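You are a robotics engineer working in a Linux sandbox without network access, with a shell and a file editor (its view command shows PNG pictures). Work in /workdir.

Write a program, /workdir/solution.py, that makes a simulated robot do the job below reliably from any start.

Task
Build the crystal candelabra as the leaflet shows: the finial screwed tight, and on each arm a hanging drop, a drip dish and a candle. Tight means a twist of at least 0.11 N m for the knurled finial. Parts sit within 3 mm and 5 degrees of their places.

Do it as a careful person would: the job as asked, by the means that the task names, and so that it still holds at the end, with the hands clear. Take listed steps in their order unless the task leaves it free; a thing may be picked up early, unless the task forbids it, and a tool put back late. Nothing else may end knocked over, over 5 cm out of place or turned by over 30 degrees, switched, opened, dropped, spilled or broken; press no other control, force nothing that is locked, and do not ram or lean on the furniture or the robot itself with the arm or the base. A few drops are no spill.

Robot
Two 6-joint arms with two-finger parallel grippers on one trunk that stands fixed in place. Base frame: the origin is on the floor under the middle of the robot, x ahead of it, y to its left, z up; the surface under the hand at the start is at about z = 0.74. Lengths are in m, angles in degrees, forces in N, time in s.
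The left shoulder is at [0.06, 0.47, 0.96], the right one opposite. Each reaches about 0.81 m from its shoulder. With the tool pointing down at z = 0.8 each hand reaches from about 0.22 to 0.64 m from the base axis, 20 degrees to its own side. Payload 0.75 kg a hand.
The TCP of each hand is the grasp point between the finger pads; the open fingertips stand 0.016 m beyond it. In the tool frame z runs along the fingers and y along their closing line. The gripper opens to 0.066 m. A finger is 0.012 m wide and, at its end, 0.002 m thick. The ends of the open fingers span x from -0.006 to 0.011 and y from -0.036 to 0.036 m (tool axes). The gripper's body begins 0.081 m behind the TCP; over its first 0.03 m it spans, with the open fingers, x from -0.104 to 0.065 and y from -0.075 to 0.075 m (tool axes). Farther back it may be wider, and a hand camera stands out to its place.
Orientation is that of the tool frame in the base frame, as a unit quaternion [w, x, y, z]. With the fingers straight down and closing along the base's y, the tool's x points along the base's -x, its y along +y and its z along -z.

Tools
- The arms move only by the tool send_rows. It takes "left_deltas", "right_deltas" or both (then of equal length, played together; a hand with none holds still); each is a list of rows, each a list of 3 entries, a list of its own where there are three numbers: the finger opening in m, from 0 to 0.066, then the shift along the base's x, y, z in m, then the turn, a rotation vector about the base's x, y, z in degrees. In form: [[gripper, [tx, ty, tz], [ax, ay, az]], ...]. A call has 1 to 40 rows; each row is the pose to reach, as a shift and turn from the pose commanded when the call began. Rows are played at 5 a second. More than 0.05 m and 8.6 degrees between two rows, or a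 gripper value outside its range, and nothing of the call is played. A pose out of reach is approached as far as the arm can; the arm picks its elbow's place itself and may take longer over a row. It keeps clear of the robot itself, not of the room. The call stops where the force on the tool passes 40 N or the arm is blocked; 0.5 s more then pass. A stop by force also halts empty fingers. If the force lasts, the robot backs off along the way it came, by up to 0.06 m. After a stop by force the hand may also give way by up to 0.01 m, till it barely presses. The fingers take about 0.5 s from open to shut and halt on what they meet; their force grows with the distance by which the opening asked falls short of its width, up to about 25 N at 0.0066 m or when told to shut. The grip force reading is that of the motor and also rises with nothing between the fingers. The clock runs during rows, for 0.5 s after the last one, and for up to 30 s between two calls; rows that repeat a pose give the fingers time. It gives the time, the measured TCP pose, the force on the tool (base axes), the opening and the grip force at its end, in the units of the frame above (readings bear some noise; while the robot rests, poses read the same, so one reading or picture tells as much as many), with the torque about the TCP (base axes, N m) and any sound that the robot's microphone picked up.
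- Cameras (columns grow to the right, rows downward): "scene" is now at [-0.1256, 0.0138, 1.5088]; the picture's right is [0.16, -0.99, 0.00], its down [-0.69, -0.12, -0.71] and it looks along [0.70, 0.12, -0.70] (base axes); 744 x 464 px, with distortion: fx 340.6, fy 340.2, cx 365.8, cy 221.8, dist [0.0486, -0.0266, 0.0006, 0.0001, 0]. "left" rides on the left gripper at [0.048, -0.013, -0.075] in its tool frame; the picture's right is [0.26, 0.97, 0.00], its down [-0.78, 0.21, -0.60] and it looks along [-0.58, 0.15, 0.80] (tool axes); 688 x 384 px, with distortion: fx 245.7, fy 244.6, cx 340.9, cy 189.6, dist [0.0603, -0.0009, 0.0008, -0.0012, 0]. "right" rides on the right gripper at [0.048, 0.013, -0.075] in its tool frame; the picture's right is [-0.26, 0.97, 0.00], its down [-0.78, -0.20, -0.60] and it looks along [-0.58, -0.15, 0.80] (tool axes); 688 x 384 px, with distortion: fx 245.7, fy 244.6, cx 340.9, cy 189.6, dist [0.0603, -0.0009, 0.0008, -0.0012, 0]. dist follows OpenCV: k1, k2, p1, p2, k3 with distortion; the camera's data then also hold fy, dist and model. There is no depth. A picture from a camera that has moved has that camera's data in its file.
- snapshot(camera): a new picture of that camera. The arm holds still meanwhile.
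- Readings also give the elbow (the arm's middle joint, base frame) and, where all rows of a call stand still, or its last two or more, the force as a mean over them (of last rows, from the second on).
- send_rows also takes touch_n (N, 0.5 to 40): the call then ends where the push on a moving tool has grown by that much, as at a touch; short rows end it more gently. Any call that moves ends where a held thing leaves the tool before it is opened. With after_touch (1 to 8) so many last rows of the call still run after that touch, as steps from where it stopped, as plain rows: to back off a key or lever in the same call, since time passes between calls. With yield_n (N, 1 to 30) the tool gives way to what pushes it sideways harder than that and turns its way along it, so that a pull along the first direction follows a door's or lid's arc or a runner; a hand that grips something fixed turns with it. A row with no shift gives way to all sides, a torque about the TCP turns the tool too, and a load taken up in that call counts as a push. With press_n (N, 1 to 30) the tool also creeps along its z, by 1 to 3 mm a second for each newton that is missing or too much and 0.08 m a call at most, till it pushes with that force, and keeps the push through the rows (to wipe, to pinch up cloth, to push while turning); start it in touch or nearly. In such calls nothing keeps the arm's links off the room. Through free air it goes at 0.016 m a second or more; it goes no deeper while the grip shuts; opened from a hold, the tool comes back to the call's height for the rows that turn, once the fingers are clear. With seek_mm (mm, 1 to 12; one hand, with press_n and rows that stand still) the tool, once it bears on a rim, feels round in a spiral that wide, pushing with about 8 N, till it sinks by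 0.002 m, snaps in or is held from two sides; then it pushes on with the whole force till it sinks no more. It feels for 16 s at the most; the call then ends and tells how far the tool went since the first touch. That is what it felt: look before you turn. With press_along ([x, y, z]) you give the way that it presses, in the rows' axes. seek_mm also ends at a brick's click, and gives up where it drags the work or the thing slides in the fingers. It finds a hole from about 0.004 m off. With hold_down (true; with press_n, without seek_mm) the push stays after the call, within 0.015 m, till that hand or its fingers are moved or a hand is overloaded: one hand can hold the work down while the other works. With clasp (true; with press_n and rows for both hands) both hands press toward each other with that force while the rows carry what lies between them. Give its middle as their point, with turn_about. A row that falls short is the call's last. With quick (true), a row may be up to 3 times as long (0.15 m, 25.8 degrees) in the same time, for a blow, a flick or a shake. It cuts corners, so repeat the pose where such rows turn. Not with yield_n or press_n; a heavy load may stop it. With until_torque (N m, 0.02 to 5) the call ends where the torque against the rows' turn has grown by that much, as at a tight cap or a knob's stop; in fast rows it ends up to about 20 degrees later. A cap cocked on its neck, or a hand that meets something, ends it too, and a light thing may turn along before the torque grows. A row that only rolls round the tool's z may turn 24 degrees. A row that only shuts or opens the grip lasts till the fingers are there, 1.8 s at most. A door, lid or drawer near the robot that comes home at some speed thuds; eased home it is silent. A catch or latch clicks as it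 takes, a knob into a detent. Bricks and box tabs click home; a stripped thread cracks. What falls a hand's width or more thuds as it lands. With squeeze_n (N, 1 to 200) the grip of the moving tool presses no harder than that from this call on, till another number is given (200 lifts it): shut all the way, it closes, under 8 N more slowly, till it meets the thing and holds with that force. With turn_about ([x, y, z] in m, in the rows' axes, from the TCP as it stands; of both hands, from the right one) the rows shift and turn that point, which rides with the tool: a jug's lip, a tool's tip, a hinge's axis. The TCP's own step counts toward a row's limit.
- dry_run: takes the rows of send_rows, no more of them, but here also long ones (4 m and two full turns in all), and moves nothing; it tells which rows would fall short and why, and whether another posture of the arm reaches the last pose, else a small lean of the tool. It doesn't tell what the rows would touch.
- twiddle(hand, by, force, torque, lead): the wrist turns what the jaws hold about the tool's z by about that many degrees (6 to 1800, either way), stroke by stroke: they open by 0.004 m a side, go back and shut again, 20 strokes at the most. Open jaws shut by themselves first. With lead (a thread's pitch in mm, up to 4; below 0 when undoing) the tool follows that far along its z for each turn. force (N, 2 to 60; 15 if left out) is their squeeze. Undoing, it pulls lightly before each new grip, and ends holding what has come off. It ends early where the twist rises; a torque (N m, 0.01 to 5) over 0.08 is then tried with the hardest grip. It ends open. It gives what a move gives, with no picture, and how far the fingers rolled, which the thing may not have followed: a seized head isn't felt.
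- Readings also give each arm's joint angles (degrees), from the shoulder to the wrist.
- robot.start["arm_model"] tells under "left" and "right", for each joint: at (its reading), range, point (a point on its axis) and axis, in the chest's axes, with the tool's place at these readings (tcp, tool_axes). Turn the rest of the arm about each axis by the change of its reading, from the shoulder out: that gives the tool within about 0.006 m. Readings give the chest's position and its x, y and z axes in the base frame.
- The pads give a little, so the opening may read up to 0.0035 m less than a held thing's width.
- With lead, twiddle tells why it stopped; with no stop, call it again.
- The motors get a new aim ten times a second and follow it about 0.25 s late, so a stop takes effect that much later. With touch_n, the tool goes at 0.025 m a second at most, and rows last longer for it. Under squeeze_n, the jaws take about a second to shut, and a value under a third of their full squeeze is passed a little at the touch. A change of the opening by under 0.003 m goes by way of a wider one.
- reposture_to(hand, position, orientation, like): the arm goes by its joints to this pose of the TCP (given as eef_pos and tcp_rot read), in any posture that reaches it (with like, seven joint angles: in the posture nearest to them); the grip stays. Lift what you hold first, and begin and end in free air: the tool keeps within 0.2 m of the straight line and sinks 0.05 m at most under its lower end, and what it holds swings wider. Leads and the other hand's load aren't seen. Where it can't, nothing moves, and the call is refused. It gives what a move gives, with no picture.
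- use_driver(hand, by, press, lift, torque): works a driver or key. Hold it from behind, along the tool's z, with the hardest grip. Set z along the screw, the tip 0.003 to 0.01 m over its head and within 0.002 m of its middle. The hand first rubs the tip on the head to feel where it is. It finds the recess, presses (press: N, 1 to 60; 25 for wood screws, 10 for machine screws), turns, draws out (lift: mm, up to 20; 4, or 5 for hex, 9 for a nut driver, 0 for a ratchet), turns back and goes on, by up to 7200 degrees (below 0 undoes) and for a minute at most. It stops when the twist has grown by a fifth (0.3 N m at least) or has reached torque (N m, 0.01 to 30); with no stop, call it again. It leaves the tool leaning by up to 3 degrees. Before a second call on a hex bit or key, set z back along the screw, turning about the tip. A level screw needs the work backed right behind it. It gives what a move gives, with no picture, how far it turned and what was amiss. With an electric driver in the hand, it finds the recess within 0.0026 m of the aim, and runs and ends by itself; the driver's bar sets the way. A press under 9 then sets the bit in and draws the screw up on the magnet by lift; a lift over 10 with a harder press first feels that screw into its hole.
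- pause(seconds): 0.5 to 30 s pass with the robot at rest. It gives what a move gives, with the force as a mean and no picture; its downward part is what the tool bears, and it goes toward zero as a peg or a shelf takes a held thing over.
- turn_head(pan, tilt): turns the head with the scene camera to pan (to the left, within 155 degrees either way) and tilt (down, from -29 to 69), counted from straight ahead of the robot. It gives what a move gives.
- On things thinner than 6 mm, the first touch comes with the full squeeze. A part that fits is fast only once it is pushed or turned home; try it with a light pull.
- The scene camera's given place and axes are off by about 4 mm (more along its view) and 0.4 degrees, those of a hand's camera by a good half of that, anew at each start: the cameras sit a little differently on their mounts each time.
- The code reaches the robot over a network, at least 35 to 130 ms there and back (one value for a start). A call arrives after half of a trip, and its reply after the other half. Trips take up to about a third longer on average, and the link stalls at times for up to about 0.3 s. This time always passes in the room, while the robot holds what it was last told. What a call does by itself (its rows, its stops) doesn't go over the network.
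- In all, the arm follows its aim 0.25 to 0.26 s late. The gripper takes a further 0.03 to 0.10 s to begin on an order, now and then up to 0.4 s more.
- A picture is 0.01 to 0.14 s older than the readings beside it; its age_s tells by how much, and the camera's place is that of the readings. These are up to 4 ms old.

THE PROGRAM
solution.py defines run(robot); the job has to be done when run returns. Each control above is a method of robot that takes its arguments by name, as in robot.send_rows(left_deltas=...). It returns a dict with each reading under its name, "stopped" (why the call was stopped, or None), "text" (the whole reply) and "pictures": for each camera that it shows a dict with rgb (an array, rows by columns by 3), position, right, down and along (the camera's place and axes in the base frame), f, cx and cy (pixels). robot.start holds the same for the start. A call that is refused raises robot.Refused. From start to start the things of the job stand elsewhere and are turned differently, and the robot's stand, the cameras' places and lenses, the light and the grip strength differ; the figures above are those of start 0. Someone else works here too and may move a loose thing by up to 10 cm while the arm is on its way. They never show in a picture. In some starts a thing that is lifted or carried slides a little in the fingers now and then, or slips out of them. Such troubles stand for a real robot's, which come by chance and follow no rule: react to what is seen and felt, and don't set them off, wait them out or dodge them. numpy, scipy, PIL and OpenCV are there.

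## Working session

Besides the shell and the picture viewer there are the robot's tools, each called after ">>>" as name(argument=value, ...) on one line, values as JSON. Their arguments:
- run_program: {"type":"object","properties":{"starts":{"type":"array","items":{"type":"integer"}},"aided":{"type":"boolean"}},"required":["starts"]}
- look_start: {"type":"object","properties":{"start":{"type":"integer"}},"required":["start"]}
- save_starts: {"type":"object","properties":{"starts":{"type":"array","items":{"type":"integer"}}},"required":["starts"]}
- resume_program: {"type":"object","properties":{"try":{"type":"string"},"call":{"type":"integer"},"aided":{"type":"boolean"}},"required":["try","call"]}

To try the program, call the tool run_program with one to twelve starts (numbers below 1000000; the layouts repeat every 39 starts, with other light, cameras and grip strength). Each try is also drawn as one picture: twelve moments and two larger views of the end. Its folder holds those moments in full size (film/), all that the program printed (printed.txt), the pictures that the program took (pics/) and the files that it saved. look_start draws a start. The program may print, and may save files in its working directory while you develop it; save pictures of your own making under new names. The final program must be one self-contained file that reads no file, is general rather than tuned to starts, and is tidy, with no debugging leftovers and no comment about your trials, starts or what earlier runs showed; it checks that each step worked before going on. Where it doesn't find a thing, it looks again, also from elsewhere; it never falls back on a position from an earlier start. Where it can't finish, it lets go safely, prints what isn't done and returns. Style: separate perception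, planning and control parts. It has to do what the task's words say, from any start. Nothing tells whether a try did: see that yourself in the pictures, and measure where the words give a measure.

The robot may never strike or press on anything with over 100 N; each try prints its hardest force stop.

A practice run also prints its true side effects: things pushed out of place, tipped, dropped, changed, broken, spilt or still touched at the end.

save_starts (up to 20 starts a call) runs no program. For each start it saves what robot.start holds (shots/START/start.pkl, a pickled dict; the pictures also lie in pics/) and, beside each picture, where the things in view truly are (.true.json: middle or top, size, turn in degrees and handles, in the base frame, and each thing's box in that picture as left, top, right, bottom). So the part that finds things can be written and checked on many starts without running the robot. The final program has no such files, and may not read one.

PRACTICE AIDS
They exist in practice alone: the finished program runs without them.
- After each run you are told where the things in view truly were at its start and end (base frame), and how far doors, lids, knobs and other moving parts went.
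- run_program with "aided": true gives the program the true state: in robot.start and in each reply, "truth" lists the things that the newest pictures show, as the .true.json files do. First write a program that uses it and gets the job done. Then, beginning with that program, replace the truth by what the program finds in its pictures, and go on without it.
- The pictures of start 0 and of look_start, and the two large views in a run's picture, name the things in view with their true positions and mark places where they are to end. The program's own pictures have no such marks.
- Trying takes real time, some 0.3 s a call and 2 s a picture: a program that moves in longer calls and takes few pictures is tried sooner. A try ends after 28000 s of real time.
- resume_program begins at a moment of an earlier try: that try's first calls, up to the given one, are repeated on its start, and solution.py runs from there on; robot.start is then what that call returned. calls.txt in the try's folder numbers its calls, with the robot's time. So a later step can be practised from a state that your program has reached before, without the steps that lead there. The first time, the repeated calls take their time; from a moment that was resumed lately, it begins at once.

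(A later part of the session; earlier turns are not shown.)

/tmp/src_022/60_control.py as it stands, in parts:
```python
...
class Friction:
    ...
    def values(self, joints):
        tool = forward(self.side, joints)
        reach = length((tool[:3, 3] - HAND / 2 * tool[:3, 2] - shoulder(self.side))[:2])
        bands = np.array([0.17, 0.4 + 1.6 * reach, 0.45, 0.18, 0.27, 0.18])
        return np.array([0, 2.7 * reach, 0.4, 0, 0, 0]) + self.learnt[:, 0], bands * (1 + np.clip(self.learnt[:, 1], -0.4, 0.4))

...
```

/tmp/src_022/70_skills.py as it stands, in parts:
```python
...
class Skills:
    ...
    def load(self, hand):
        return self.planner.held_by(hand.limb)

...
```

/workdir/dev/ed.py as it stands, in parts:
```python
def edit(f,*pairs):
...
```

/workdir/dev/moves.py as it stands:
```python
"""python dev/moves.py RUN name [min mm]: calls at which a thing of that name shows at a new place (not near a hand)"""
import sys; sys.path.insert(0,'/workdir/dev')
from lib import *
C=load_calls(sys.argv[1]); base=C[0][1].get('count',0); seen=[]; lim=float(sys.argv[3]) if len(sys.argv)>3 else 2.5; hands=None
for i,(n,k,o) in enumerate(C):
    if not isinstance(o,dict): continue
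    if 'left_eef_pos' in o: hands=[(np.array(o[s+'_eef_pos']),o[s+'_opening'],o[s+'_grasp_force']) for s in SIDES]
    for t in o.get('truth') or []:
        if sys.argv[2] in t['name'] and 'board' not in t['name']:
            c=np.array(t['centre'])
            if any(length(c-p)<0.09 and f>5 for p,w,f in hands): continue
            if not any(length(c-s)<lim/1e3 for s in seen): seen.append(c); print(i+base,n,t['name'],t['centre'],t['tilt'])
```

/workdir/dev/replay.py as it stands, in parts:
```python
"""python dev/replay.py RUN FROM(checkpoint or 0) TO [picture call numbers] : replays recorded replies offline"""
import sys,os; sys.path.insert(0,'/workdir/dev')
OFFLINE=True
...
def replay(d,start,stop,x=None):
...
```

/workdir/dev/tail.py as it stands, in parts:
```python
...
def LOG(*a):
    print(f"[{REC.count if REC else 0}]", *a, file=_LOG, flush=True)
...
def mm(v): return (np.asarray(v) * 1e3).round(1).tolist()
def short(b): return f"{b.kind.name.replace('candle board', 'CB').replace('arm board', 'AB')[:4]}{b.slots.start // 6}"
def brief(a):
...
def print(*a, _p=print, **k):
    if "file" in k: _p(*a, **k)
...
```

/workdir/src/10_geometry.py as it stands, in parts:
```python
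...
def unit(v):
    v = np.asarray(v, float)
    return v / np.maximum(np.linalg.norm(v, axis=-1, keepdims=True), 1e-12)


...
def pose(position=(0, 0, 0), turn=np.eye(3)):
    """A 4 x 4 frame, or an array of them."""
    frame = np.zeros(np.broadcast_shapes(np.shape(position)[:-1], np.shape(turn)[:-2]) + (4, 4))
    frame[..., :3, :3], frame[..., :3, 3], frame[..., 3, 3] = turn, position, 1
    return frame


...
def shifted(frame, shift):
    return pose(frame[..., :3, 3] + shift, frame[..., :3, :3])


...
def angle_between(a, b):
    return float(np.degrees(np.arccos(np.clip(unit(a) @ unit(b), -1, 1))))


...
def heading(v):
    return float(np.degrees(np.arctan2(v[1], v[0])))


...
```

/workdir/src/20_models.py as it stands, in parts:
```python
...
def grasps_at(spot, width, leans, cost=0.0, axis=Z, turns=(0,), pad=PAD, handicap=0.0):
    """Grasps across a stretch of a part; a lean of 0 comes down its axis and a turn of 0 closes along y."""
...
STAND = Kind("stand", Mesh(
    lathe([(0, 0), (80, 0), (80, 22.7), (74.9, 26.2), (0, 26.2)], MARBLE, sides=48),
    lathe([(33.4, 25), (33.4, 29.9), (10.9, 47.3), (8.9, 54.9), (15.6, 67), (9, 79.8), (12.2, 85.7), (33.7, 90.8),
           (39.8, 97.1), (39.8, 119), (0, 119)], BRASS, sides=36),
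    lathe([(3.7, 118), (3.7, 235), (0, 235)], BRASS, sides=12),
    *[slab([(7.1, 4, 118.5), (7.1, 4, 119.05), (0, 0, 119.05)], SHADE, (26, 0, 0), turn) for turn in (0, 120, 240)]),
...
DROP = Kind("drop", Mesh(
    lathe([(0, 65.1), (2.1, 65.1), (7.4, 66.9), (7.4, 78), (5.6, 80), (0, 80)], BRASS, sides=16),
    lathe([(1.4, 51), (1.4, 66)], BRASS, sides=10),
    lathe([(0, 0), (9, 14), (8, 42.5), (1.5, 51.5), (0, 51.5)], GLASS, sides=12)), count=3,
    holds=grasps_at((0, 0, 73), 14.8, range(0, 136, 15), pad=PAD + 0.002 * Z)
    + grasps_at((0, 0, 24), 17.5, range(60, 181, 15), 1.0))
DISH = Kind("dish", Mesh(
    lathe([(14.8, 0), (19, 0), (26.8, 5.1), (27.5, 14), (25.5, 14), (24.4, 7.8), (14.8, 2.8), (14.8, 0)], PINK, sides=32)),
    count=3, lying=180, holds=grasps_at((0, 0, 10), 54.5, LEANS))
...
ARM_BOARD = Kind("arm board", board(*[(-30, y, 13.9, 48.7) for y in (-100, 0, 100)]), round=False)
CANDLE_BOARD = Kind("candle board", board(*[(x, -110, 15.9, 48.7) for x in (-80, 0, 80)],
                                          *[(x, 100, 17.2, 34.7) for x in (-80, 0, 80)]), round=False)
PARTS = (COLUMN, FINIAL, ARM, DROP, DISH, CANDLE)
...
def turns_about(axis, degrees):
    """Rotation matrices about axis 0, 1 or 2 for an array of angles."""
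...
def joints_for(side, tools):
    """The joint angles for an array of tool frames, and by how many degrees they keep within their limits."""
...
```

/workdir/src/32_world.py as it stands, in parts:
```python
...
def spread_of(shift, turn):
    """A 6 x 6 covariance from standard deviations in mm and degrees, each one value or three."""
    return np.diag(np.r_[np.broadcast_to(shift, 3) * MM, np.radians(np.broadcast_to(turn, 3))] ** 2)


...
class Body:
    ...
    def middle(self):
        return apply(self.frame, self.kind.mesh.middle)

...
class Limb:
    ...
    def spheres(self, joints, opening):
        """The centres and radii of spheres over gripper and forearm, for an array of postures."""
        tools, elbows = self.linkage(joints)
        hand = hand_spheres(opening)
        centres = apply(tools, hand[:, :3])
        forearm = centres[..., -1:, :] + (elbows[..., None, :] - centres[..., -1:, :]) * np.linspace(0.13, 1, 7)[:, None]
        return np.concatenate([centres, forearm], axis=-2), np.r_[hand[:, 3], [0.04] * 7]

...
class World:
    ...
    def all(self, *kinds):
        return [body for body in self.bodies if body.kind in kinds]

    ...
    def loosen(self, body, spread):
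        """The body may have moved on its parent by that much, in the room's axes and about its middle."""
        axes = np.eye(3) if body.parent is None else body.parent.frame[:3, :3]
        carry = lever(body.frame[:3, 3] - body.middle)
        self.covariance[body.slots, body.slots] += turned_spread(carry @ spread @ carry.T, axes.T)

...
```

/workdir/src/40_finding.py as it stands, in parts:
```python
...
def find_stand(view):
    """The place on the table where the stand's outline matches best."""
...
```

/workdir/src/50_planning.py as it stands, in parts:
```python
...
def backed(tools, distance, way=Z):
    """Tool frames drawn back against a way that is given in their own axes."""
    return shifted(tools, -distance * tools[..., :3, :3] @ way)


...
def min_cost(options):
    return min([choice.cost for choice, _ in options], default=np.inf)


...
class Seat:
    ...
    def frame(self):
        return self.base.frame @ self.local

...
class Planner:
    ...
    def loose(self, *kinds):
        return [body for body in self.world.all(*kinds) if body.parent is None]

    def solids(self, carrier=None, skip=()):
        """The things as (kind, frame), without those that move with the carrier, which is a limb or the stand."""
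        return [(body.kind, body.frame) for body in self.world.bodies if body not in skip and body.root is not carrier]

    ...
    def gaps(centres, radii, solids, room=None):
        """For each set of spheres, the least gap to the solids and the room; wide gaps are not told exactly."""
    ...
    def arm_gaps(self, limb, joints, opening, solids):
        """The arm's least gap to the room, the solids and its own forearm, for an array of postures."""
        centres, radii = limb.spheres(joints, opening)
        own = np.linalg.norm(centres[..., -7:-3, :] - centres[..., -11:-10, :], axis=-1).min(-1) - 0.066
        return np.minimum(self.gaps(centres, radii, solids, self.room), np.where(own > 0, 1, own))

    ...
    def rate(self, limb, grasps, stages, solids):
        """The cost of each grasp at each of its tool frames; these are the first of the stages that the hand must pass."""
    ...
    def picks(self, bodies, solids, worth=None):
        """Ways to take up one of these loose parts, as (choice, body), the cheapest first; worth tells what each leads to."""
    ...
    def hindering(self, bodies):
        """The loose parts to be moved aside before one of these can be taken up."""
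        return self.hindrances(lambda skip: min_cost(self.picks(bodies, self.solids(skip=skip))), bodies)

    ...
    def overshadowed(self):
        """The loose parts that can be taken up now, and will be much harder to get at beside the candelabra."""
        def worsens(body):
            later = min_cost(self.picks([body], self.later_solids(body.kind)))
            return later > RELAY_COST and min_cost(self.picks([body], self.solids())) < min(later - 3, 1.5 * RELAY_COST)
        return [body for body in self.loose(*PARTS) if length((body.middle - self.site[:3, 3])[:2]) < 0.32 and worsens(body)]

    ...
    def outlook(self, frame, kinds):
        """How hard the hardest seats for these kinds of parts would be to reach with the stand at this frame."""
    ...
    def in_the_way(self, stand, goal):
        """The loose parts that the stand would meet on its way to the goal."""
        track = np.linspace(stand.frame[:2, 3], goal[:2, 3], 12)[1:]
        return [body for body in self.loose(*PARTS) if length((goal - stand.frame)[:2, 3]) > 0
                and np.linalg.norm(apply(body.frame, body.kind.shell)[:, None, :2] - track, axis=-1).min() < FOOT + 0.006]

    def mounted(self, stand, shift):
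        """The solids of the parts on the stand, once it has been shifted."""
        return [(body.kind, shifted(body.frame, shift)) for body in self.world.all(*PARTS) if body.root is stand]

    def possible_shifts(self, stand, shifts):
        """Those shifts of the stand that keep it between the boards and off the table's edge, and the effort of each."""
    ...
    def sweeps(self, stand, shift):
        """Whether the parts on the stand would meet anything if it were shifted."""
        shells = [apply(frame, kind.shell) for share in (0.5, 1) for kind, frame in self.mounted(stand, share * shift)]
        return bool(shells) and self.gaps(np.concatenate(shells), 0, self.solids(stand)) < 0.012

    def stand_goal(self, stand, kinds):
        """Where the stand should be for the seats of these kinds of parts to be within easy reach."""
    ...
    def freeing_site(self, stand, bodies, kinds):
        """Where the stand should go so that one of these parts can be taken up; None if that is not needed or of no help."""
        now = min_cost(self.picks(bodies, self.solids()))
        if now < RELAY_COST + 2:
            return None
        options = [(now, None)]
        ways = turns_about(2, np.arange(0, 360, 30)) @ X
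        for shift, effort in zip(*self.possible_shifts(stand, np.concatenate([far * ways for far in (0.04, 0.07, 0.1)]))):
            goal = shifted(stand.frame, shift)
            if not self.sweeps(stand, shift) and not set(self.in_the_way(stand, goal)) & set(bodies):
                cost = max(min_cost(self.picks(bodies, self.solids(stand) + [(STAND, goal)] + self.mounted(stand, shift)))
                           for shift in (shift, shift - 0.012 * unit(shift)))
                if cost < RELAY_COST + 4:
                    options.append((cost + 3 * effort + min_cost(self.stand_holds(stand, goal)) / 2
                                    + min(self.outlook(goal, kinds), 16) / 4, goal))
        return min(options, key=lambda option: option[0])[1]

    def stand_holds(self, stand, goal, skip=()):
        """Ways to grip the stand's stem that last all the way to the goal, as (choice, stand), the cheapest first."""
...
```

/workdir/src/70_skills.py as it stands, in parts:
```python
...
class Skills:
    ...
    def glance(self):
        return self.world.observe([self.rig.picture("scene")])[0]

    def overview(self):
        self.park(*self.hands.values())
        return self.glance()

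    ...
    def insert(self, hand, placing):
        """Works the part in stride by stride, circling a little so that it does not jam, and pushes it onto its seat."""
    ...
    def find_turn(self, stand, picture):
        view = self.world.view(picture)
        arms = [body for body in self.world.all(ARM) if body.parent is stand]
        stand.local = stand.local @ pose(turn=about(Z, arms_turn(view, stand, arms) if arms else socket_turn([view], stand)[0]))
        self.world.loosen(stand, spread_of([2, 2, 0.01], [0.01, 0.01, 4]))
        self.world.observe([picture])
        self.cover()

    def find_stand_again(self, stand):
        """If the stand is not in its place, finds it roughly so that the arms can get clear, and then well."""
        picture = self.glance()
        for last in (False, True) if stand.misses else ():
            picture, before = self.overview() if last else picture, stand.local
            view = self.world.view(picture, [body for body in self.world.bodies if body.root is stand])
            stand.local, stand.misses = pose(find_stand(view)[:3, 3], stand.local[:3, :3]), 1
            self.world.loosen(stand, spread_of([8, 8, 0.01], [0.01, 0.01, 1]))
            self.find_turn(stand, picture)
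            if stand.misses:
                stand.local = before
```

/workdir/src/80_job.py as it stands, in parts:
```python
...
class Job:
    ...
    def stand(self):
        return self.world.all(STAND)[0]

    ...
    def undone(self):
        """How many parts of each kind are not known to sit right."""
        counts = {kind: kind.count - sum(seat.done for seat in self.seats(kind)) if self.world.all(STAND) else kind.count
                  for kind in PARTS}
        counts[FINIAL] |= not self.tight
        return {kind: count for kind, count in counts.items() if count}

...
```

```bash
cd /workdir && cat > /tmp/e3.py <<'EOF'
import sys; sys.path.insert(0,'/workdir/dev')
from ed import edit
edit('src/70_skills.py',
(('''    def find_stand_again''',None),
'''    def locate(self, stand, picture):
        view = self.world.view(picture, [body for body in self.world.bodies if body.root is stand])
        stand.local, stand.misses = pose(find_stand(view)[:3, 3], stand.local[:3, :3]), 1
        self.world.loosen(stand, spread_of([8, 8, 0.01], [0.01, 0.01, 1]))
        self.find_turn(stand, picture)

    def find_stand_again(self, stand):
        """If the stand is not in its place, finds it roughly so that the arms can get clear, and then well."""
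        picture, before = self.glance(), stand.local
        if stand.misses:
            self.locate(stand, picture)
            if stand.misses:
                stand.local = before
            self.locate(stand, self.overview())
'''))
edit('src/50_planning.py',
('''                cost = max(min_cost(self.picks(bodies, self.solids(stand) + [(STAND, goal)] + self.mounted(stand, shift)))
                           for shift in (shift, shift - 0.012 * unit(shift)))
''','''                short = shift - 0.01 * unit(shift)
                cost = min_cost(self.picks(bodies, self.solids(stand) + [(STAND, shifted(stand.frame, short))]
                                           + self.mounted(stand, short)))
'''))
EOF
python /tmp/e3.py; export OMP_NUM_THREADS=1 OPENBLAS_NUM_THREADS=1; cat > /tmp/t1.py <<'EOF'
import sys; sys.path.insert(0,'/workdir/dev')
exec(open('/workdir/dev/replay.py').read().split("if __name__")[0])
job=load(sys.argv[1],sys.argv[2]); p=job.planner; K={'drop':DROP,'dish':DISH}[sys.argv[3]]
bs=p.loose(K); print([ (short(b),b.middle.round(3)) for b in bs], job.undone().values(), job.stand.frame[:2,3])
t=time.process_time()
print(min_cost(p.picks(bs,p.solids())), p.hindering(bs))
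g=p.freeing_site(job.stand,bs,job.undone()); print('t',time.process_time()-t)
if g is not None:
    print([brief(c) for c,_ in p.stand_holds(job.stand,g)[:3]], p.outlook(g,job.undone()), p.outlook(job.stand.frame,job.undone()))
    job.stand.local=g; print(min_cost(p.picks(bs,p.solids()))); p.site=p.stand_goal(job.stand,job.undone()); print(brief(p.overshadowed()))
EOF
python /tmp/t1.py 023_start3 s545 drop & python /tmp/t1.py 023_start51 s555 dish; wait
```

```text
[545] FREEING ['drop25'] [455.1, 194.6] goal [489.7, 214.6]
[545] stand at [489.7, 214.6] goal [489.7, 214.6]
```

```bash
cd /workdir && export OMP_NUM_THREADS=1 OPENBLAS_NUM_THREADS=1; sed -i 's/print(/LOG(/g' /tmp/t1.py; python /tmp/t1.py 023_start3 s545 drop > /tmp/o1 & python /tmp/t1.py 023_start51 s555 dish >/tmp/o2; wait; cat /tmp/o1 /tmp/o2
```

```text
[545] [('drop25', array([0.6, 0.1, 0.7]))] dict_values([1, 3, 3]) [0.5 0.2]
[545] inf []
[545] FREEING ['drop25'] [455.1, 194.6] goal [489.7, 214.6]
[545] t 18.774581213
[545] ['<left c4.6 w27 h0.0 lean55 tool55 at[0.451, 0.198, 0.795]>'] 3.252465411352271 3.1905445365895466
[545] 2.7755856782164807
[545] stand at [489.7, 214.6] goal [489.7, 214.6]
[545] 
[555] [('dish27', array([0.6, 0. , 0.7]))] dict_values([1, 3]) [0.4 0.1]
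[555] inf []
[555] t 7.613847022
```

```bash
cd /workdir && export OMP_NUM_THREADS=1 OPENBLAS_NUM_THREADS=1; cat > /tmp/t2.py <<'EOF'
import sys; sys.path.insert(0,'/workdir/dev')
exec(open('/workdir/dev/replay.py').read().split("if __name__")[0])
job=load(sys.argv[1],sys.argv[2]); self=p=job.planner; K={'drop':DROP,'dish':DISH}[sys.argv[3]]
bodies=p.loose(K); stand=job.stand
LOG([(short(b),mm(b.middle)) for b in p.loose(*PARTS)], mm(stand.frame[:2,3]), heading(stand.frame[:3,0]), [mm(b.frame[:2,3]) for b in p.world.all(ARM_BOARD,CANDLE_BOARD)])
ways = turns_about(2, np.arange(0, 360, 30)) @ X
for shift, effort in zip(*self.possible_shifts(stand, np.concatenate([far * ways for far in (0.04, 0.07, 0.1)]))):
    goal = shifted(stand.frame, shift); sh=shift - 0.01 * unit(shift)
    c=min_cost(self.picks(bodies, self.solids(stand) + [(STAND, shifted(stand.frame, sh))] + self.mounted(stand, sh)))
    LOG(mm(shift[:2]), f"{effort:.1f}", self.sweeps(stand, shift), brief(self.in_the_way(stand, goal)), f"{c:.1f}", [brief(c) for c,_ in self.stand_holds(stand, goal)[:2]])
LOG(min_cost(self.picks(bodies, self.solids(stand))))
EOF
python /tmp/t2.py 023_start3 s545 drop > /tmp/o1 & python /tmp/t2.py 023_start51 s555 dish >/tmp/o2; wait; cat /tmp/o1 /tmp/o2; sed -n '/^STAND =/,/^$/p' src/20_models.py; grep -n "def .*grasps\|def ring\|def around" -A22 src/20_models.py | head -70
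```

```text
[545] [('cand16', [531.2, -104.2, 815.2]), ('cand17', [525.5, -184.0, 816.5]), ('cand18', [533.3, -269.2, 815.2]), ('dish21', [553.9, -322.5, 754.9]), ('dish22', [355.2, 17.4, 747.0]), ('dish23', [437.7, -141.9, 761.1]), ('drop25', [551.5, 59.0, 749.4])] [455.1, 194.6] -41.34642409569901 [[426.3, -177.4], [458.6, 475.0]]
[545] [40.0, 0.0] 0.2 False  inf ['<left c3.9 w27 h0.0 lean55 tool55 at[0.451, 0.198, 0.795]>']
[545] [34.6, 20.0] 0.2 False  3.6 ['<left c4.6 w27 h0.0 lean55 tool55 at[0.451, 0.198, 0.795]>']
[545] [20.0, 34.6] 0.2 False  4.5 []
[545] [0.0, 40.0] 0.2 False  4.5 []
[545] [-20.0, 34.6] 0.2 False  inf []
[545] [-34.6, 20.0] 0.2 False  inf ['<left c4.5 w27 h0.0 lean55 tool55 at[0.451, 0.198, 0.795]>']
[545] [-40.0, 0.0] 0.2 False  inf []
[545] [-34.6, -20.0] 0.2 False  inf []
[545] [-20.0, -34.6] 0.2 False  inf []
[545] [-0.0, -40.0] 0.2 False  inf []
[545] [20.0, -34.6] 0.2 False  inf []
[545] [34.6, -20.0] 0.2 False  inf ['<left c3.8 w27 h0.0 lean55 tool55 at[0.451, 0.198, 0.795]>']
[545] [70.0, 0.0] 0.4 False  3.9 ['<left c3.9 w27 h0.0 lean55 tool55 at[0.451, 0.198, 0.795]>']
[545] [60.6, 35.0] 0.4 False  2.8 ['<left c5.8 w27 h0.0 lean55 tool55 at[0.451, 0.198, 0.795]>']
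[545] [35.0, 60.6] 0.8 False  3.7 []
[545] [0.0, 70.0] 2.1 False  3.2 []
[545] [-35.0, 60.6] 1.2 False  4.5 []
[545] [-60.6, 35.0] 0.4 False  inf []
[545] [-70.0, 0.0] 0.4 False  inf []
[545] [-60.6, -35.0] 0.4 False  inf []
[545] [-35.0, -60.6] 0.3 False  inf []
[545] [-0.0, -70.0] 0.4 False ['drop25'] inf []
[545] [35.0, -60.6] 0.4 False ['drop25'] inf []
[545] [60.6, -35.0] 0.3 False ['drop25'] inf []
[545] [100.0, 0.0] 0.5 False  3.1 []
[545] [86.6, 50.0] 0.5 False  2.1 []
[545] [-86.6, 50.0] 0.5 False  inf []
[545] [-86.6, -50.0] 0.5 False  inf []
[545] [-50.0, -86.6] 0.5 False ['dish22'] inf []
[545] [-0.0, -100.0] 0.5 False ['drop25'] inf []
[545] [50.0, -86.6] 0.5 False ['drop25'] inf []
[545] [86.6, -50.0] 0.5 False ['drop25'] inf []
[545] 2.1000253979613737
[555] [('cand17', [547.4, -165.6, 815.9]), ('cand18', [545.6, -245.7, 816.1]), ('cand19', [391.0, -325.6, 815.6]), ('dish27', [570.8, 26.9, 748.4])] [414.6, 77.0] 32.78637138391806 [[445.8, -243.5], [452.4, 375.4]]
[555] [40.0, 0.0] 0.2 False  inf ['<left c2.4 w27 h0.0 lean75 tool75 at[0.414, 0.08, 0.799]>', '<left c2.5 w31 h0.0 lean75 tool75 at[0.414, 0.08, 0.811]>']
[555] [34.6, 20.0] 0.2 False  inf ['<left c2.9 w27 h0.0 lean75 tool75 at[0.414, 0.08, 0.799]>', '<left c3.0 w31 h0.0 lean75 tool75 at[0.414, 0.08, 0.811]>']
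[555] [20.0, 34.6] 0.2 False  inf ['<left c2.5 w31 h0.0 lean75 tool75 at[0.414, 0.08, 0.811]>', '<left c2.6 w31 h0.0 lean80 tool80 at[0.414, 0.08, 0.811]>']
[555] [0.0, 40.0] 0.2 False  inf ['<left c1.6 w31 h0.0 lean75 tool75 at[0.414, 0.08, 0.811]>', '<left c2.1 w27 h0.0 lean70 tool70 at[0.414, 0.08, 0.8]>']
[555] [-20.0, 34.6] 0.2 False  inf ['<left c1.3 w31 h0.0 lean75 tool75 at[0.414, 0.08, 0.811]>', '<left c1.6 w27 h0.0 lean70 tool70 at[0.414, 0.08, 0.8]>']
[555] [-34.6, 20.0] 0.2 False  inf ['<left c2.0 w27 h0.0 lean70 tool70 at[0.414, 0.08, 0.8]>', '<left c2.1 w31 h0.0 lean75 tool75 at[0.414, 0.08, 0.811]>']
[555] [-40.0, 0.0] 0.2 False  inf ['<left c2.9 w27 h0.0 lean70 tool70 at[0.414, 0.08, 0.8]>', '<left c2.9 w31 h0.0 lean75 tool75 at[0.414, 0.08, 0.811]>']
[555] [-34.6, -20.0] 0.2 False  inf ['<left c3.1 w31 h0.0 lean75 tool75 at[0.414, 0.08, 0.811]>', '<left c3.1 w27 h0.0 lean75 tool75 at[0.414, 0.08, 0.799]>']
[555] [-20.0, -34.6] 0.2 False  inf ['<right c2.3 w27 h0.0 lean65 tool65 at[0.413, 0.076, 0.8]>', '<left c2.5 w27 h0.0 lean75 tool75 at[0.414, 0.08, 0.799]>']
[555] [-0.0, -40.0] 0.2 False  inf ['<left c1.5 w27 h0.0 lean75 tool75 at[0.414, 0.08, 0.799]>', '<left c1.6 w31 h0.0 lean80 tool80 at[0.414, 0.08, 0.811]>']
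[555] [20.0, -34.6] 0.2 False  inf ['<left c1.1 w27 h0.0 lean75 tool75 at[0.414, 0.08, 0.799]>', '<left c1.1 w31 h0.0 lean80 tool80 at[0.414, 0.08, 0.811]>']
[555] [34.6, -20.0] 0.2 False  inf ['<left c1.5 w31 h0.0 lean75 tool75 at[0.414, 0.08, 0.811]>', '<left c1.6 w27 h0.0 lean75 tool75 at[0.414, 0.08, 0.799]>']
[555] [70.0, 0.0] 0.4 False ['dish27'] inf ['<left c2.7 w31 h0.0 lean75 tool75 at[0.414, 0.08, 0.811]>', '<left c2.8 w27 h0.0 lean75 tool75 at[0.414, 0.08, 0.799]>']
[555] [60.6, 35.0] 0.4 False  inf ['<left c2.9 w27 h0.0 lean75 tool75 at[0.414, 0.08, 0.799]>', '<left c3.0 w31 h0.0 lean75 tool75 at[0.414, 0.08, 0.811]>']
[555] [35.0, 60.6] 0.4 False  inf ['<left c2.5 w31 h0.0 lean75 tool75 at[0.414, 0.08, 0.811]>', '<left c3.0 w27 h0.0 lean70 tool70 at[0.414, 0.08, 0.8]>']
[555] [0.0, 70.0] 0.4 False  inf ['<left c1.6 w31 h0.0 lean75 tool75 at[0.414, 0.08, 0.811]>', '<left c2.1 w27 h0.0 lean70 tool70 at[0.414, 0.08, 0.8]>']
[555] [-35.0, 60.6] 0.3 False  inf ['<left c1.7 w27 h0.0 lean70 tool70 at[0.414, 0.08, 0.8]>', '<left c1.9 w31 h0.0 lean75 tool75 at[0.414, 0.08, 0.811]>']
[555] [-35.0, -60.6] 0.3 False  inf ['<left c2.6 w27 h0.0 lean75 tool75 at[0.414, 0.08, 0.799]>', '<left c2.6 w31 h0.0 lean75 tool75 at[0.414, 0.08, 0.811]>']
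[555] [-0.0, -70.0] 0.4 False  inf ['<left c1.6 w31 h0.0 lean80 tool80 at[0.414, 0.08, 0.811]>', '<left c1.6 w27 h0.0 lean75 tool75 at[0.414, 0.08, 0.799]>']
[555] [35.0, -60.6] 0.4 False  inf ['<left c1.3 w31 h0.0 lean75 tool75 at[0.414, 0.08, 0.811]>', '<left c1.5 w27 h0.0 lean75 tool75 at[0.414, 0.08, 0.799]>']
[555] [60.6, -35.0] 0.3 False ['dish27'] inf ['<left c1.9 w31 h0.0 lean75 tool75 at[0.414, 0.08, 0.811]>', '<left c2.0 w27 h0.0 lean70 tool70 at[0.414, 0.08, 0.8]>']
[555] [100.0, 0.0] 0.5 False ['dish27'] inf ['<left c3.2 w27 h0.0 lean65 tool65 at[0.414, 0.079, 0.8]>', '<left c3.3 w27 h0.0 lean70 tool70 at[0.414, 0.08, 0.8]>']
[555] [86.6, 50.0] 0.5 False  inf ['<left c3.0 w31 h0.0 lean75 tool75 at[0.414, 0.08, 0.811]>', '<left c3.3 w31 h0.0 lean80 tool80 at[0.414, 0.08, 0.811]>']
[555] [50.0, 86.6] 2.0 False  inf ['<left c2.6 w31 h0.0 lean75 tool75 at[0.414, 0.08, 0.811]>', '<left c3.0 w27 h0.0 lean70 tool70 at[0.414, 0.08, 0.8]>']
[555] [-50.0, -86.6] 0.5 False  inf ['<left c2.6 w27 h0.0 lean75 tool75 at[0.414, 0.08, 0.799]>', '<left c2.6 w31 h0.0 lean75 tool75 at[0.414, 0.08, 0.811]>']
[555] [-0.0, -100.0] 1.1 False  inf ['<left c1.7 w31 h0.0 lean75 tool75 at[0.414, 0.08, 0.811]>', '<left c1.7 w31 h0.0 lean80 tool80 at[0.414, 0.08, 0.811]>']
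[555] [50.0, -86.6] 0.5 False ['dish27'] inf ['<left c1.9 w31 h0.0 lean75 tool75 at[0.414, 0.08, 0.811]>', '<left c2.0 w27 h0.0 lean70 tool70 at[0.414, 0.08, 0.8]>']
[555] [86.6, -50.0] 0.5 False ['dish27'] inf ['<left c2.6 w27 h0.0 lean65 tool65 at[0.414, 0.079, 0.8]>', '<left c2.8 w27 h0.0 lean70 tool70 at[0.414, 0.08, 0.8]>']
[555] 3.278712297771161
STAND = Kind("stand", Mesh(
    lathe([(0, 0), (80, 0), (80, 22.7), (74.9, 26.2), (0, 26.2)], MARBLE, sides=48),
    lathe([(33.4, 25), (33.4, 29.9), (10.9, 47.3), (8.9, 54.9), (15.6, 67), (9, 79.8), (12.2, 85.7), (33.7, 90.8),
           (39.8, 97.1), (39.8, 119), (0, 119)], BRASS, sides=36),
    lathe([(3.7, 118), (3.7, 235), (0, 235)], BRASS, sides=12),
    *[slab([(7.1, 4, 118.5), (7.1, 4, 119.05), (0, 0, 119.05)], SHADE, (26, 0, 0), turn) for turn in (0, 120, 240)]),
    round=False, leeway=0.0055,
    holds=grasps_at((0, 0, 55), 27, range(55, 81, 5), turns=range(0, 360, 15), pad=PAD - 0.004 * Z)
    + grasps_at((0, 0, 67), 31, range(55, 81, 5), turns=range(0, 360, 15), pad=PAD - 0.004 * Z))
COLUMN = Kind("column", Mesh(
    lathe([(4.6, 0), (12.8, 0), (13.8, 5.1), (9, 14.8), (9.2, 31.5), (16.5, 57.6), (16.5, 71.1), (9.4, 92), (11.9, 105),
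           (4.6, 105), (4.6, 0)], PINK)), weight=1.4,
    holds=grasps_at((0, 0, 64), 33, LEANS) + grasps_at((0, 0, 23), 18, range(60, 121, 15), 1.0))
SCREWING = grasps_at((0, 0, 9.5), 27.5, [0], pad=0.007 * Z)[0]  # along the axis, so that the wrist's roll turns the finial
FINIAL = Kind("finial", Mesh(
    lathe([(0, 0), (12, 0), (14, 2.2), (14, 15.8), (7.8, 19.7), (0, 19.7)], BRASS),
    lathe([(7.8, 19.7), (11.5, 25.5), (14, 32.2), (10.5, 39.5), (0, 50)], GLASS, sides=12)), weight=1.4,
    holds=[SCREWING] + grasps_at((0, 0, 9.5), 27.5, LEANS[1:], 0.4) + grasps_at((0, 0, 32), 27, SIDEWAYS, 3.0))
ARM = Kind("arm", Mesh(
    box((-7.1, 7.1), (-3.3, 3.3), (-19, 0), BRASS),
    box((-6.7, 6.7), (-5.8, 5.8), (0, 19), BRASS),
    tube([(0, 18), (0.3, 34.2), (5.5, 42.1), (18.6, 44.1), (29.7, 41), (35.5, 33.2), (40.7, -1.9), (45.5, -8.8),
          (53.3, -12.5), (68, -12.4), (76.1, -7.5), (80, 0.1), (80.2, 24.6)], 4.8, BRASS),
    lathe([(0, 23.6), (6, 23.6), (19, 32.8), (19, 35.5), (14.5, 35.5), (13.5, 61.4), (11.2, 61.4), (11.2, 39.3),
           (0, 39.3)], BRASS, (80.2, 0, 0)),
    fork()), round=False, count=3, weight=1.6,
    holds=grasps_at((80.2, 0, 48), 28, range(0, 136, 15), 0.3, turns=(90, 270))
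    + grasps_at((80.2, 0, 48), 28, range(0, 136, 15), 0.3, turns=(60, 120, 240, 300), handicap=1.6)
    + grasps_at((80.2, 0, 48), 28, range(0, 136, 15), 0.5, turns=(0, 30, 150, 180, 210, 330), handicap=5)
    + grasps_at((37, 0, 24), 9.6, range(0, 136, 15), 1.0, axis=(-0.15, 0, 1), turns=ALL_ROUND, handicap=5)
    + grasps_at((14, 0, 44), 9.6, range(0, 91, 15), 1.0, turns=(0, 180), handicap=6)
    + grasps_at((0, 0, 12), 11.6, range(0, 136, 15), 0.6, turns=(0, 90, 180, 270), handicap=1))
DROP = Kind("drop", Mesh(
    lathe([(0, 65.1), (2.1, 65.1), (7.4, 66.9), (7.4, 78), (5.6, 80), (0, 80)], BRASS, sides=16),
    lathe([(1.4, 51), (1.4, 66)], BRASS, sides=10),
    lathe([(0, 0), (9, 14), (8, 42.5), (1.5, 51.5), (0, 51.5)], GLASS, sides=12)), count=3,
    holds=grasps_at((0, 0, 73), 14.8, range(0, 136, 15), pad=PAD + 0.002 * Z)
    + grasps_at((0, 0, 24), 17.5, range(60, 181, 15), 1.0))
DISH = Kind("dish", Mesh(
    lathe([(14.8, 0), (19, 0), (26.8, 5.1), (27.5, 14), (25.5, 14), (24.4, 7.8), (14.8, 2.8), (14.8, 0)], PINK, sides=32)),
    count=3, lying=180, holds=grasps_at((0, 0, 10), 54.5, LEANS))
CANDLE = Kind("candle", Mesh(lathe([(0, 0), (10.8, 0), (9.2, 112.9), (3, 121.9), (0, 121.9)], CREAM)), count=3,
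              holds=grasps_at((0, 0, 95), 19, range(0, 121, 15), 0.3) + grasps_at((0, 0, 60), 20, SIDEWAYS)
              + grasps_at((0, 0, 25), 21, range(60, 181, 15), 0.5))
ARM_BOARD = Kind("arm board", board(*[(-30, y, 13.9, 48.7) for y in (-100, 0, 100)]), round=False)
CANDLE_BOARD = Kind("candle board", board(*[(x, -110, 15.9, 48.7) for x in (-80, 0, 80)],
                                          *[(x, 100, 17.2, 34.7) for x in (-80, 0, 80)]), round=False)

31:def grasps_at(spot, width, leans, cost=0.0, axis=Z, turns=(0,), pad=PAD, handicap=0.0):
32-    """Grasps across a stretch of a part; a lean of 0 comes down its axis and a turn of 0 closes along y."""
33-    found = []
34-    for lean, turn, roll in itertools.product(leans, turns, (0, 180)):
35-        tool = aligning(Z, axis) @ about(Z, turn) @ about(Y, 180 - lean) @ about(Z, roll)
36-        found.append(Grasp(pose(np.array(spot) * MM - tool @ pad, tool), width * MM, cost, unit(axis), handicap))
37-    return found
38-
39-
40-@dataclass(eq=False)
41-class Kind:
42-    name: str
43-    mesh: Mesh
44-    round: bool = True
45-    count: int = 1
46-    lying: float = 90  # the tilt of a round part that has fallen over
47-    weight: float = 0.4  # in N
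48-    leeway: float = 0.003  # by how much the gripped width may differ from the grasp's
49-    holds: list = field(default_factory=list)
50-
51-    @property
52-    def material(self):
53-        return self.mesh.material[0]
--
56:    def grasps(self):
57-        """The holds in which only the pads touch the part."""
58-        def gap(grasp, opening, back):
59-            spheres = hand_spheres(opening)
60-            return (self.distance(apply(grasp.frame, spheres[:, :3] - back * Z)) - spheres[:, 3]).min()
61-        return [grasp for grasp in self.holds if gap(grasp, grasp.width, 0) > -0.0025
62-                and min(gap(grasp, grasp.opening, back) for back in (0, 0.012, 0.025, 0.04)) > 0.002]
63-
64-    @cached_property
65-    def costs(self):
66-        return np.array([grasp.cost for grasp in self.grasps])
67-
68-    @property
69-    def spins(self):
70-        """The turns that leave the part looking the same."""
71-        return pose(turn=turns_about(2, np.arange(0, 360 if self.round else 1, 15)))
72-
73-    @cached_property
74-    def holding_hands(self):
75-        """The middles of the gripper's spheres in each grasp."""
76-        return np.array([apply(grasp.frame, working_hand(grasp.width)[:, :3]) for grasp in self.grasps])
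77-
78-    @cache
```

```bash
cd /workdir && export OMP_NUM_THREADS=1 OPENBLAS_NUM_THREADS=1; cat > /tmp/t3.py <<'EOF'
import sys; sys.path.insert(0,'/workdir/dev')
exec(open('/workdir/dev/replay.py').read().split("if __name__")[0])
job=load(sys.argv[1],sys.argv[2]); self=p=job.planner; K={'drop':DROP,'dish':DISH}[sys.argv[3]]
b=p.loose(K)[0]; stand=job.stand
LOG(angle_between(b.frame[:3,2],Z), [angle_between(g.frame[:3,2],-Z).round() for g in K.grasps])
boards=[(x.kind,x.frame) for x in p.world.all(ARM_BOARD,CANDLE_BOARD)]
for limb in p.world.limbs.values():
  for lean in range(20,91,5):
    gs=grasps_at((0,0,10),54.5,[lean]); 
    tools=b.frame@pose(turn=turns_about(2,np.arange(0,360,5)))@np.array([g.frame for g in gs])[:,None]
    c=p.rate(limb,gs,[tools,backed(tools,0.025)],boards)
    ok=np.argwhere(np.isfinite(c))
    if len(ok):
        T=tools[tuple(ok.T)]; J=limb.joints_for(T)[0]
        LOG(limb.side,lean,sorted(set(int(round(heading(-t[:3,2]))) for t in T)), 'gap',mm(p.arm_gaps(limb,J,0.066,p.solids(skip=[b])).max()),'no assembly',mm(p.arm_gaps(limb,J,0.066,p.solids(stand,[b])).max()),'bare stand',mm(p.arm_gaps(limb,J,0.066,[(STAND,stand.frame)]).max()))
EOF
python /tmp/t3.py 023_start51 s555 dish; python dev/moves.py 023_start51 dish | tail -12; grep -n LEANS src/20_models.py | head -2
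```

```text
0 start pink drip dish [0.601, -0.375, 0.755] 26
0 start pink drip dish [0.592, -0.044, 0.747] 0
0 start pink drip dish [0.599, -0.292, 0.761] 0
476 send_rows pink drip dish [0.418, -0.034, 0.896] 2
484 send_rows pink drip dish [0.57, 0.023, 0.747] 0
552 send_rows pink drip dish [0.317, 0.122, 0.896] 3
173:LEANS = range(0, 181, 15)
189:    holds=grasps_at((0, 0, 64), 33, LEANS) + grasps_at((0, 0, 23), 18, range(60, 121, 15), 1.0))Traceback (most recent call last):
  File "/tmp/t3.py", line 5, in <module>
    LOG(angle_between(b.frame[:3,2],Z), [angle_between(g.frame[:3,2],-Z).round() for g in K.grasps])
                                         ^^^^^^^^^^^^^^^^^^^^^^^^^^^^^^^^^^^^^
AttributeError: 'float' object has no attribute 'round'
```

```bash
cd /workdir && export OMP_NUM_THREADS=1 OPENBLAS_NUM_THREADS=1; sed -i 's/angle_between(g.frame\[:3,2\],-Z).round()/round(angle_between(g.frame[:3,2],-Z))/' /tmp/t3.py; python /tmp/t3.py 023_start51 s555 dish; awk -F'[][]' '$2>=476 && $2<=500' runs/023_start51/log.txt | grep -v "slide err" | cut -c1-170 | head -24
```

```text
[555] 1.4857273377008606 [0, 0, 15, 15, 30, 30, 45, 45, 60, 60, 75, 75, 90, 90, 105, 105, 120, 120, 135, 135, 150, 150, 165, 165, 180, 180]
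[555] left 30 [120, 125, 130, 135, 140, 145, 150, 155, 160, 164] gap -6.0 no assembly 2.9 bare stand 2.9
[555] left 35 [109, 114, 119, 124, 129, 134, 139, 144, 149, 154, 159, 164, 169] gap -10.0 no assembly 3.0 bare stand 3.0
[555] left 40 [104, 109, 114, 119, 159, 164, 169, 174] gap -21.8 no assembly 3.1 bare stand 3.1
[555] left 45 [103, 108, 114, 163, 168, 173] gap -28.2 no assembly 2.5 bare stand 2.5
[555] left 50 [103, 108, 113, 163, 168, 173] gap -32.5 no assembly 2.6 bare stand 2.6
[555] left 55 [103, 108, 113, 163, 168, 173] gap -21.9 no assembly 2.8 bare stand 2.7
[555] left 60 [103, 108] gap -27.6 no assembly 1.3 bare stand 1.3
[476]   grip 66.0 -> 66.1 0.0
[478]   look right CB10:98 arm21:91 dish24:90(1.3,0) stan12:100 drop14:100(1.1,0) dish23:67
[479]   look left CB10:92 arm21:88 fini26:87(2.4,0) colu22:100(1.3,0) drop14:97(3.1,0) cand17:66 dish23:98
[479]   seated? dish23 [0.4, -0.7, -0.2] lean 0.6 misses 0 True
[479] checkpoint
[479] > take ['dish24', 'dish25']  cpu116
[482] > close_in right dish24 <right c4.1 w54 h0.0 lean30 tool33 at[0.593, -0.041, 0.761] TIGHT ABOVE> cpu117
[483]   look right dish24:72(2.1,2)
[486]   look right !dish24:4/c0/s0/n226 !dish24:9/c2/s5/n206
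[486] SETBACK the dish is no longer where it was
[488]   grip 65.5 -> 66.1 0.0
[489] checkpoint
[489] > hunt  cpu118
[491]   look scene CB10:96 AB11:97 arm13:82(5.5,0) arm21:92(2.3,0) stan12:90(1.1,0) arm20:87(1.5,0) dish23:76(5.4,0) dish25:93 colu22:97 drop15:83 cand18:90(1.3,0) cand19
[491] > inspect     cpu118
[493]   look right arm21:84(1.2,0) CB10:100 stan12:82(1.6,0) arm20:100 dish23:51(1.4,1) cand18:99(1.7,0) colu22:100(1.3,0) cand17:100 dish25:81 cand19:95
[495]   look right CB10:96(1.3,0) !dish23:68/c100/s0/n28 arm21:100 drop14:98(1.5,0) cand17:54
[498]   look right arm21:78 CB10:94 stan12:91 cand17:99(1.4,0) dish23:94(5.2,0) cand18:99 drop14:73(1.9,0)
[498]   found dish27 [0.571, 0.027, 0.748] tilt1 s0.69 c0.88 n554
[498] > examine dish27 cpu121
[498] > inspect     dish27 cpu121
```

```bash
cd /workdir && export OMP_NUM_THREADS=1 OPENBLAS_NUM_THREADS=1; cat > /tmp/t4.py <<'EOF'
import sys; sys.path.insert(0,'/workdir/dev')
exec(open('/workdir/dev/replay.py').read().split("if __name__")[0])
job=load('023_start51','s555'); self=p=job.planner; K=DISH
b=p.loose(K)[0]; stand=job.stand; limb=p.world.limbs['left']
gs=grasps_at((0,0,10),54.5,[25,30,35,40])
tools=(b.frame@pose(turn=turns_about(2,np.arange(0,360,5)))@np.array([g.frame for g in gs])[:,None]).reshape(-1,4,4)
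J,room=limb.joints_for(tools); tools=tools[room>1]; LOG(len(tools))
ways = turns_about(2, np.arange(0, 360, 30)) @ X
for shift, effort in zip(*self.possible_shifts(stand, np.concatenate([far * ways for far in (0.04, 0.07, 0.1,0.14)]))):
    sol=self.mounted(stand,shift)+[(STAND,shifted(stand.frame,shift))]
    G=[]
    for T in (tools,backed(tools,0.025),backed(tools,0.06),shifted(tools,0.025*Z),shifted(tools,0.05*Z)):
        J,r=limb.joints_for(T); c,rad=limb.spheres(J,0.066); G.append(np.where(r>1,p.gaps(c,rad,sol),-0.099))
    G=np.array(G); k=G.min(0).argmax(); k2=G[:2].min(0).argmax()
    if G[:2].min(0).max()>0: LOG(mm(shift[:2]),mm(G[:,k]),round(angle_between(tools[k,:3,2],-Z)),round(heading(-tools[k,:3,2])),'| short',mm(G[:,k2]),round(angle_between(tools[k2,:3,2],-Z)),round(heading(-tools[k2,:3,2])))
EOF
python /tmp/t4.py
```

```text
[555] 54
```

```bash
cd /workdir && export OMP_NUM_THREADS=1 OPENBLAS_NUM_THREADS=1; (python dev/dry.py 3 9 12 > /tmp/o1 2>&1 &  python dev/replay.py 023_start9 259 330 2>&1 | grep -E "WATCH|SETBACK|CLASH|Error|line |>" | cut -c1-190 > /tmp/o2; wait); cat /tmp/o1 /tmp/o2; echo; awk -F'[][]' '$2>=259 && $2<=330' runs/023_start9/log.txt | grep -E "WATCH|SETBACK" | cut -c1-150
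```

```text
3 ok missing [] calls 608 rows 5652 pass 1 down 1 slide 0 nowit 0 noroute 0 tight 0 cpu71 []
9 ok missing [] calls 674 rows 5922 pass 5 down 1 slide 1 nowit 0 noroute 0 tight 1 cpu60 []
12 ok missing [] calls 665 rows 6014 pass 5 down 1 slide 0 nowit 0 noroute 0 tight 1 cpu55 []
[259] > put left <left c0.3 w28 h0.0 lean30 tool30 at[0.364, 0.224, 0.915]> cpu1
[263]   WATCH arm19  offset [-0.7, -0.6, 32.6] depth -12.8 tilt [0.1, 0.0, -0.1]
[266]   WATCH arm19  offset [-0.2, -0.8, 24.8] depth -5.0 tilt [-0.2, 0.1, 0.1]
[269]   WATCH arm19  offset [0.7, 1.1, 16.1] depth 3.7 tilt [-0.2, -1.4, 0.0]
[269] > insert left arm19 cpu4
[273]   WATCH arm19  offset [1.6, -3.4, 22.1] depth -2.3 tilt [-3.3, -1.0, 0.7]
[277]   look right stan10:78 arm11:71 colu20:98 CB8:70 AB9:50 arm18:66(1.5,0) fini24:90 arm19:90(2.2,6) CLASH61
[277]   WATCH arm19  offset [-0.2, 4.9, 17.1] depth 2.7 tilt [6.3, -0.4, -1.2]
[281]   WATCH arm19  offset [1.3, -4.2, 21.5] depth -1.7 tilt [-5.7, -1.1, 1.1]
[285]   look right stan10:83 arm11:74 colu20:99 CB8:70 AB9:54 arm18:70(1.6,0) fini24:92(1.2,0) arm19:89(1.5,7) CLASH74
[285]   WATCH arm19  offset [-0.1, 4.3, 15.5] depth 4.3 tilt [7.4, -0.8, -0.4]
[289]   WATCH arm19  offset [1.6, -4.2, 21.8] depth -2.0 tilt [-6.6, -1.2, 0.3]
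[289] SETBACK the arm sticks on its way in
[290] > put left <left c0.5 w28 h0.0 lean31 tool31 at[0.315, 0.047, 0.915]> cpu6
[293]   look right stan10:81 arm11:73 colu20:98 CB8:74 AB9:52 arm18:67(1.4,0) fini24:92(1.1,0) arm19:86(1.3,7) CLASH82
[293]   WATCH arm19  offset [0.5, 0.1, 16.1] depth 3.7 tilt [0.3, -1.2, -0.2]
[293] > insert left arm19 cpu10
[297]   WATCH arm19  offset [1.1, -6.1, 21.0] depth -1.2 tilt [-6.4, -1.5, 0.8]
[301]   WATCH arm19  offset [4.8, -4.3, 20.3] depth -0.5 tilt [-1.7, -0.5, -0.6]
[308]   WATCH arm19  offset [-42.2, 22.8, 33.7] depth -13.9 tilt [1.9, -0.7, 119.7]
[308] SETBACK the arm sticks on its way in
[309] > put left <left c0.7 w28 h0.0 lean32 tool32 at[0.314, 0.047, 0.915]> cpu16
[311]   WATCH arm19  offset [0.5, 0.8, 24.5] depth -4.7 tilt [0.4, -0.3, 0.1]
[314]   WATCH arm19  offset [0.4, 0.1, 15.3] depth 4.5 tilt [0.7, -1.7, 0.2]
[317]   WATCH arm19  offset [0.4, -0.2, 7.1] depth 12.7 tilt [0.2, -1.0, 0.1]
[317] > insert left arm19 cpu18
[320]   WATCH arm19  offset [0.2, -0.1, 0.3] depth 19.5 tilt [-0.3, -0.5, 0.1]
[320] > leave left arm19 cpu18
[322]   grip 46.4 -> 46.6 0.1
[325] > take ['arm11', 'arm18']  cpu19
[328] > close_in left arm11 <left c2.0 w28 h0.0 lean30 tool30 at[0.44, 0.314, 0.837]> cpu24

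[263]   WATCH arm19  offset [-0.7, -0.6, 32.6] depth -12.8 tilt [0.1, 0.0, -0.1]
[266]   WATCH arm19  offset [-0.2, -0.8, 24.8] depth -5.0 tilt [-0.2, 0.1, 0.1]
[269]   WATCH arm19  offset [-0.1, 3.6, 17.0] depth 2.8 tilt [3.1, -0.6, -0.7]
[273]   WATCH arm19  offset [1.6, -4.3, 22.2] depth -2.4 tilt [-3.9, -1.0, 0.8]
[277]   WATCH arm19  offset [-0.4, 4.4, 17.2] depth 2.6 tilt [6.3, -0.3, -0.9]
[281]   WATCH arm19  offset [1.4, -4.5, 21.7] depth -1.9 tilt [-6.0, -1.1, 1.1]
[285]   WATCH arm19  offset [-0.3, 4.6, 15.7] depth 4.1 tilt [7.5, -0.7, -0.6]
[289]   WATCH arm19  offset [1.7, -4.5, 21.9] depth -2.1 tilt [-7.0, -1.2, 0.3]
[293]   WATCH arm19  offset [-0.4, 5.6, 17.3] depth 2.5 tilt [7.4, -0.2, -1.2]
[297]   WATCH arm19  offset [1.3, -5.7, 20.7] depth -0.9 tilt [-5.9, -1.7, 0.8]
[301]   WATCH arm19  offset [4.8, -4.3, 20.3] depth -0.5 tilt [-1.7, -0.4, -0.6]
[301] SETBACK the arm does not find its opening
[308]   WATCH arm19  offset [1.9, 2.5, 33.8] depth -14.0 tilt [0.3, -1.6, -0.3]
[311]   WATCH arm19  offset [0.5, 0.7, 24.6] depth -4.8 tilt [0.3, -0.3, 0.1]
[314]   WATCH arm19  offset [0.2, -0.7, 15.6] depth 4.2 tilt [0.1, -1.5, 0.4]
[317]   WATCH arm19  offset [0.3, -0.6, 7.3] depth 12.5 tilt [-0.1, -0.8, 0.3]
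[320]   WATCH arm19  offset [0.8, 0.7, -0.3] depth 20.1 tilt [0.0, -1.0, -0.2]
```

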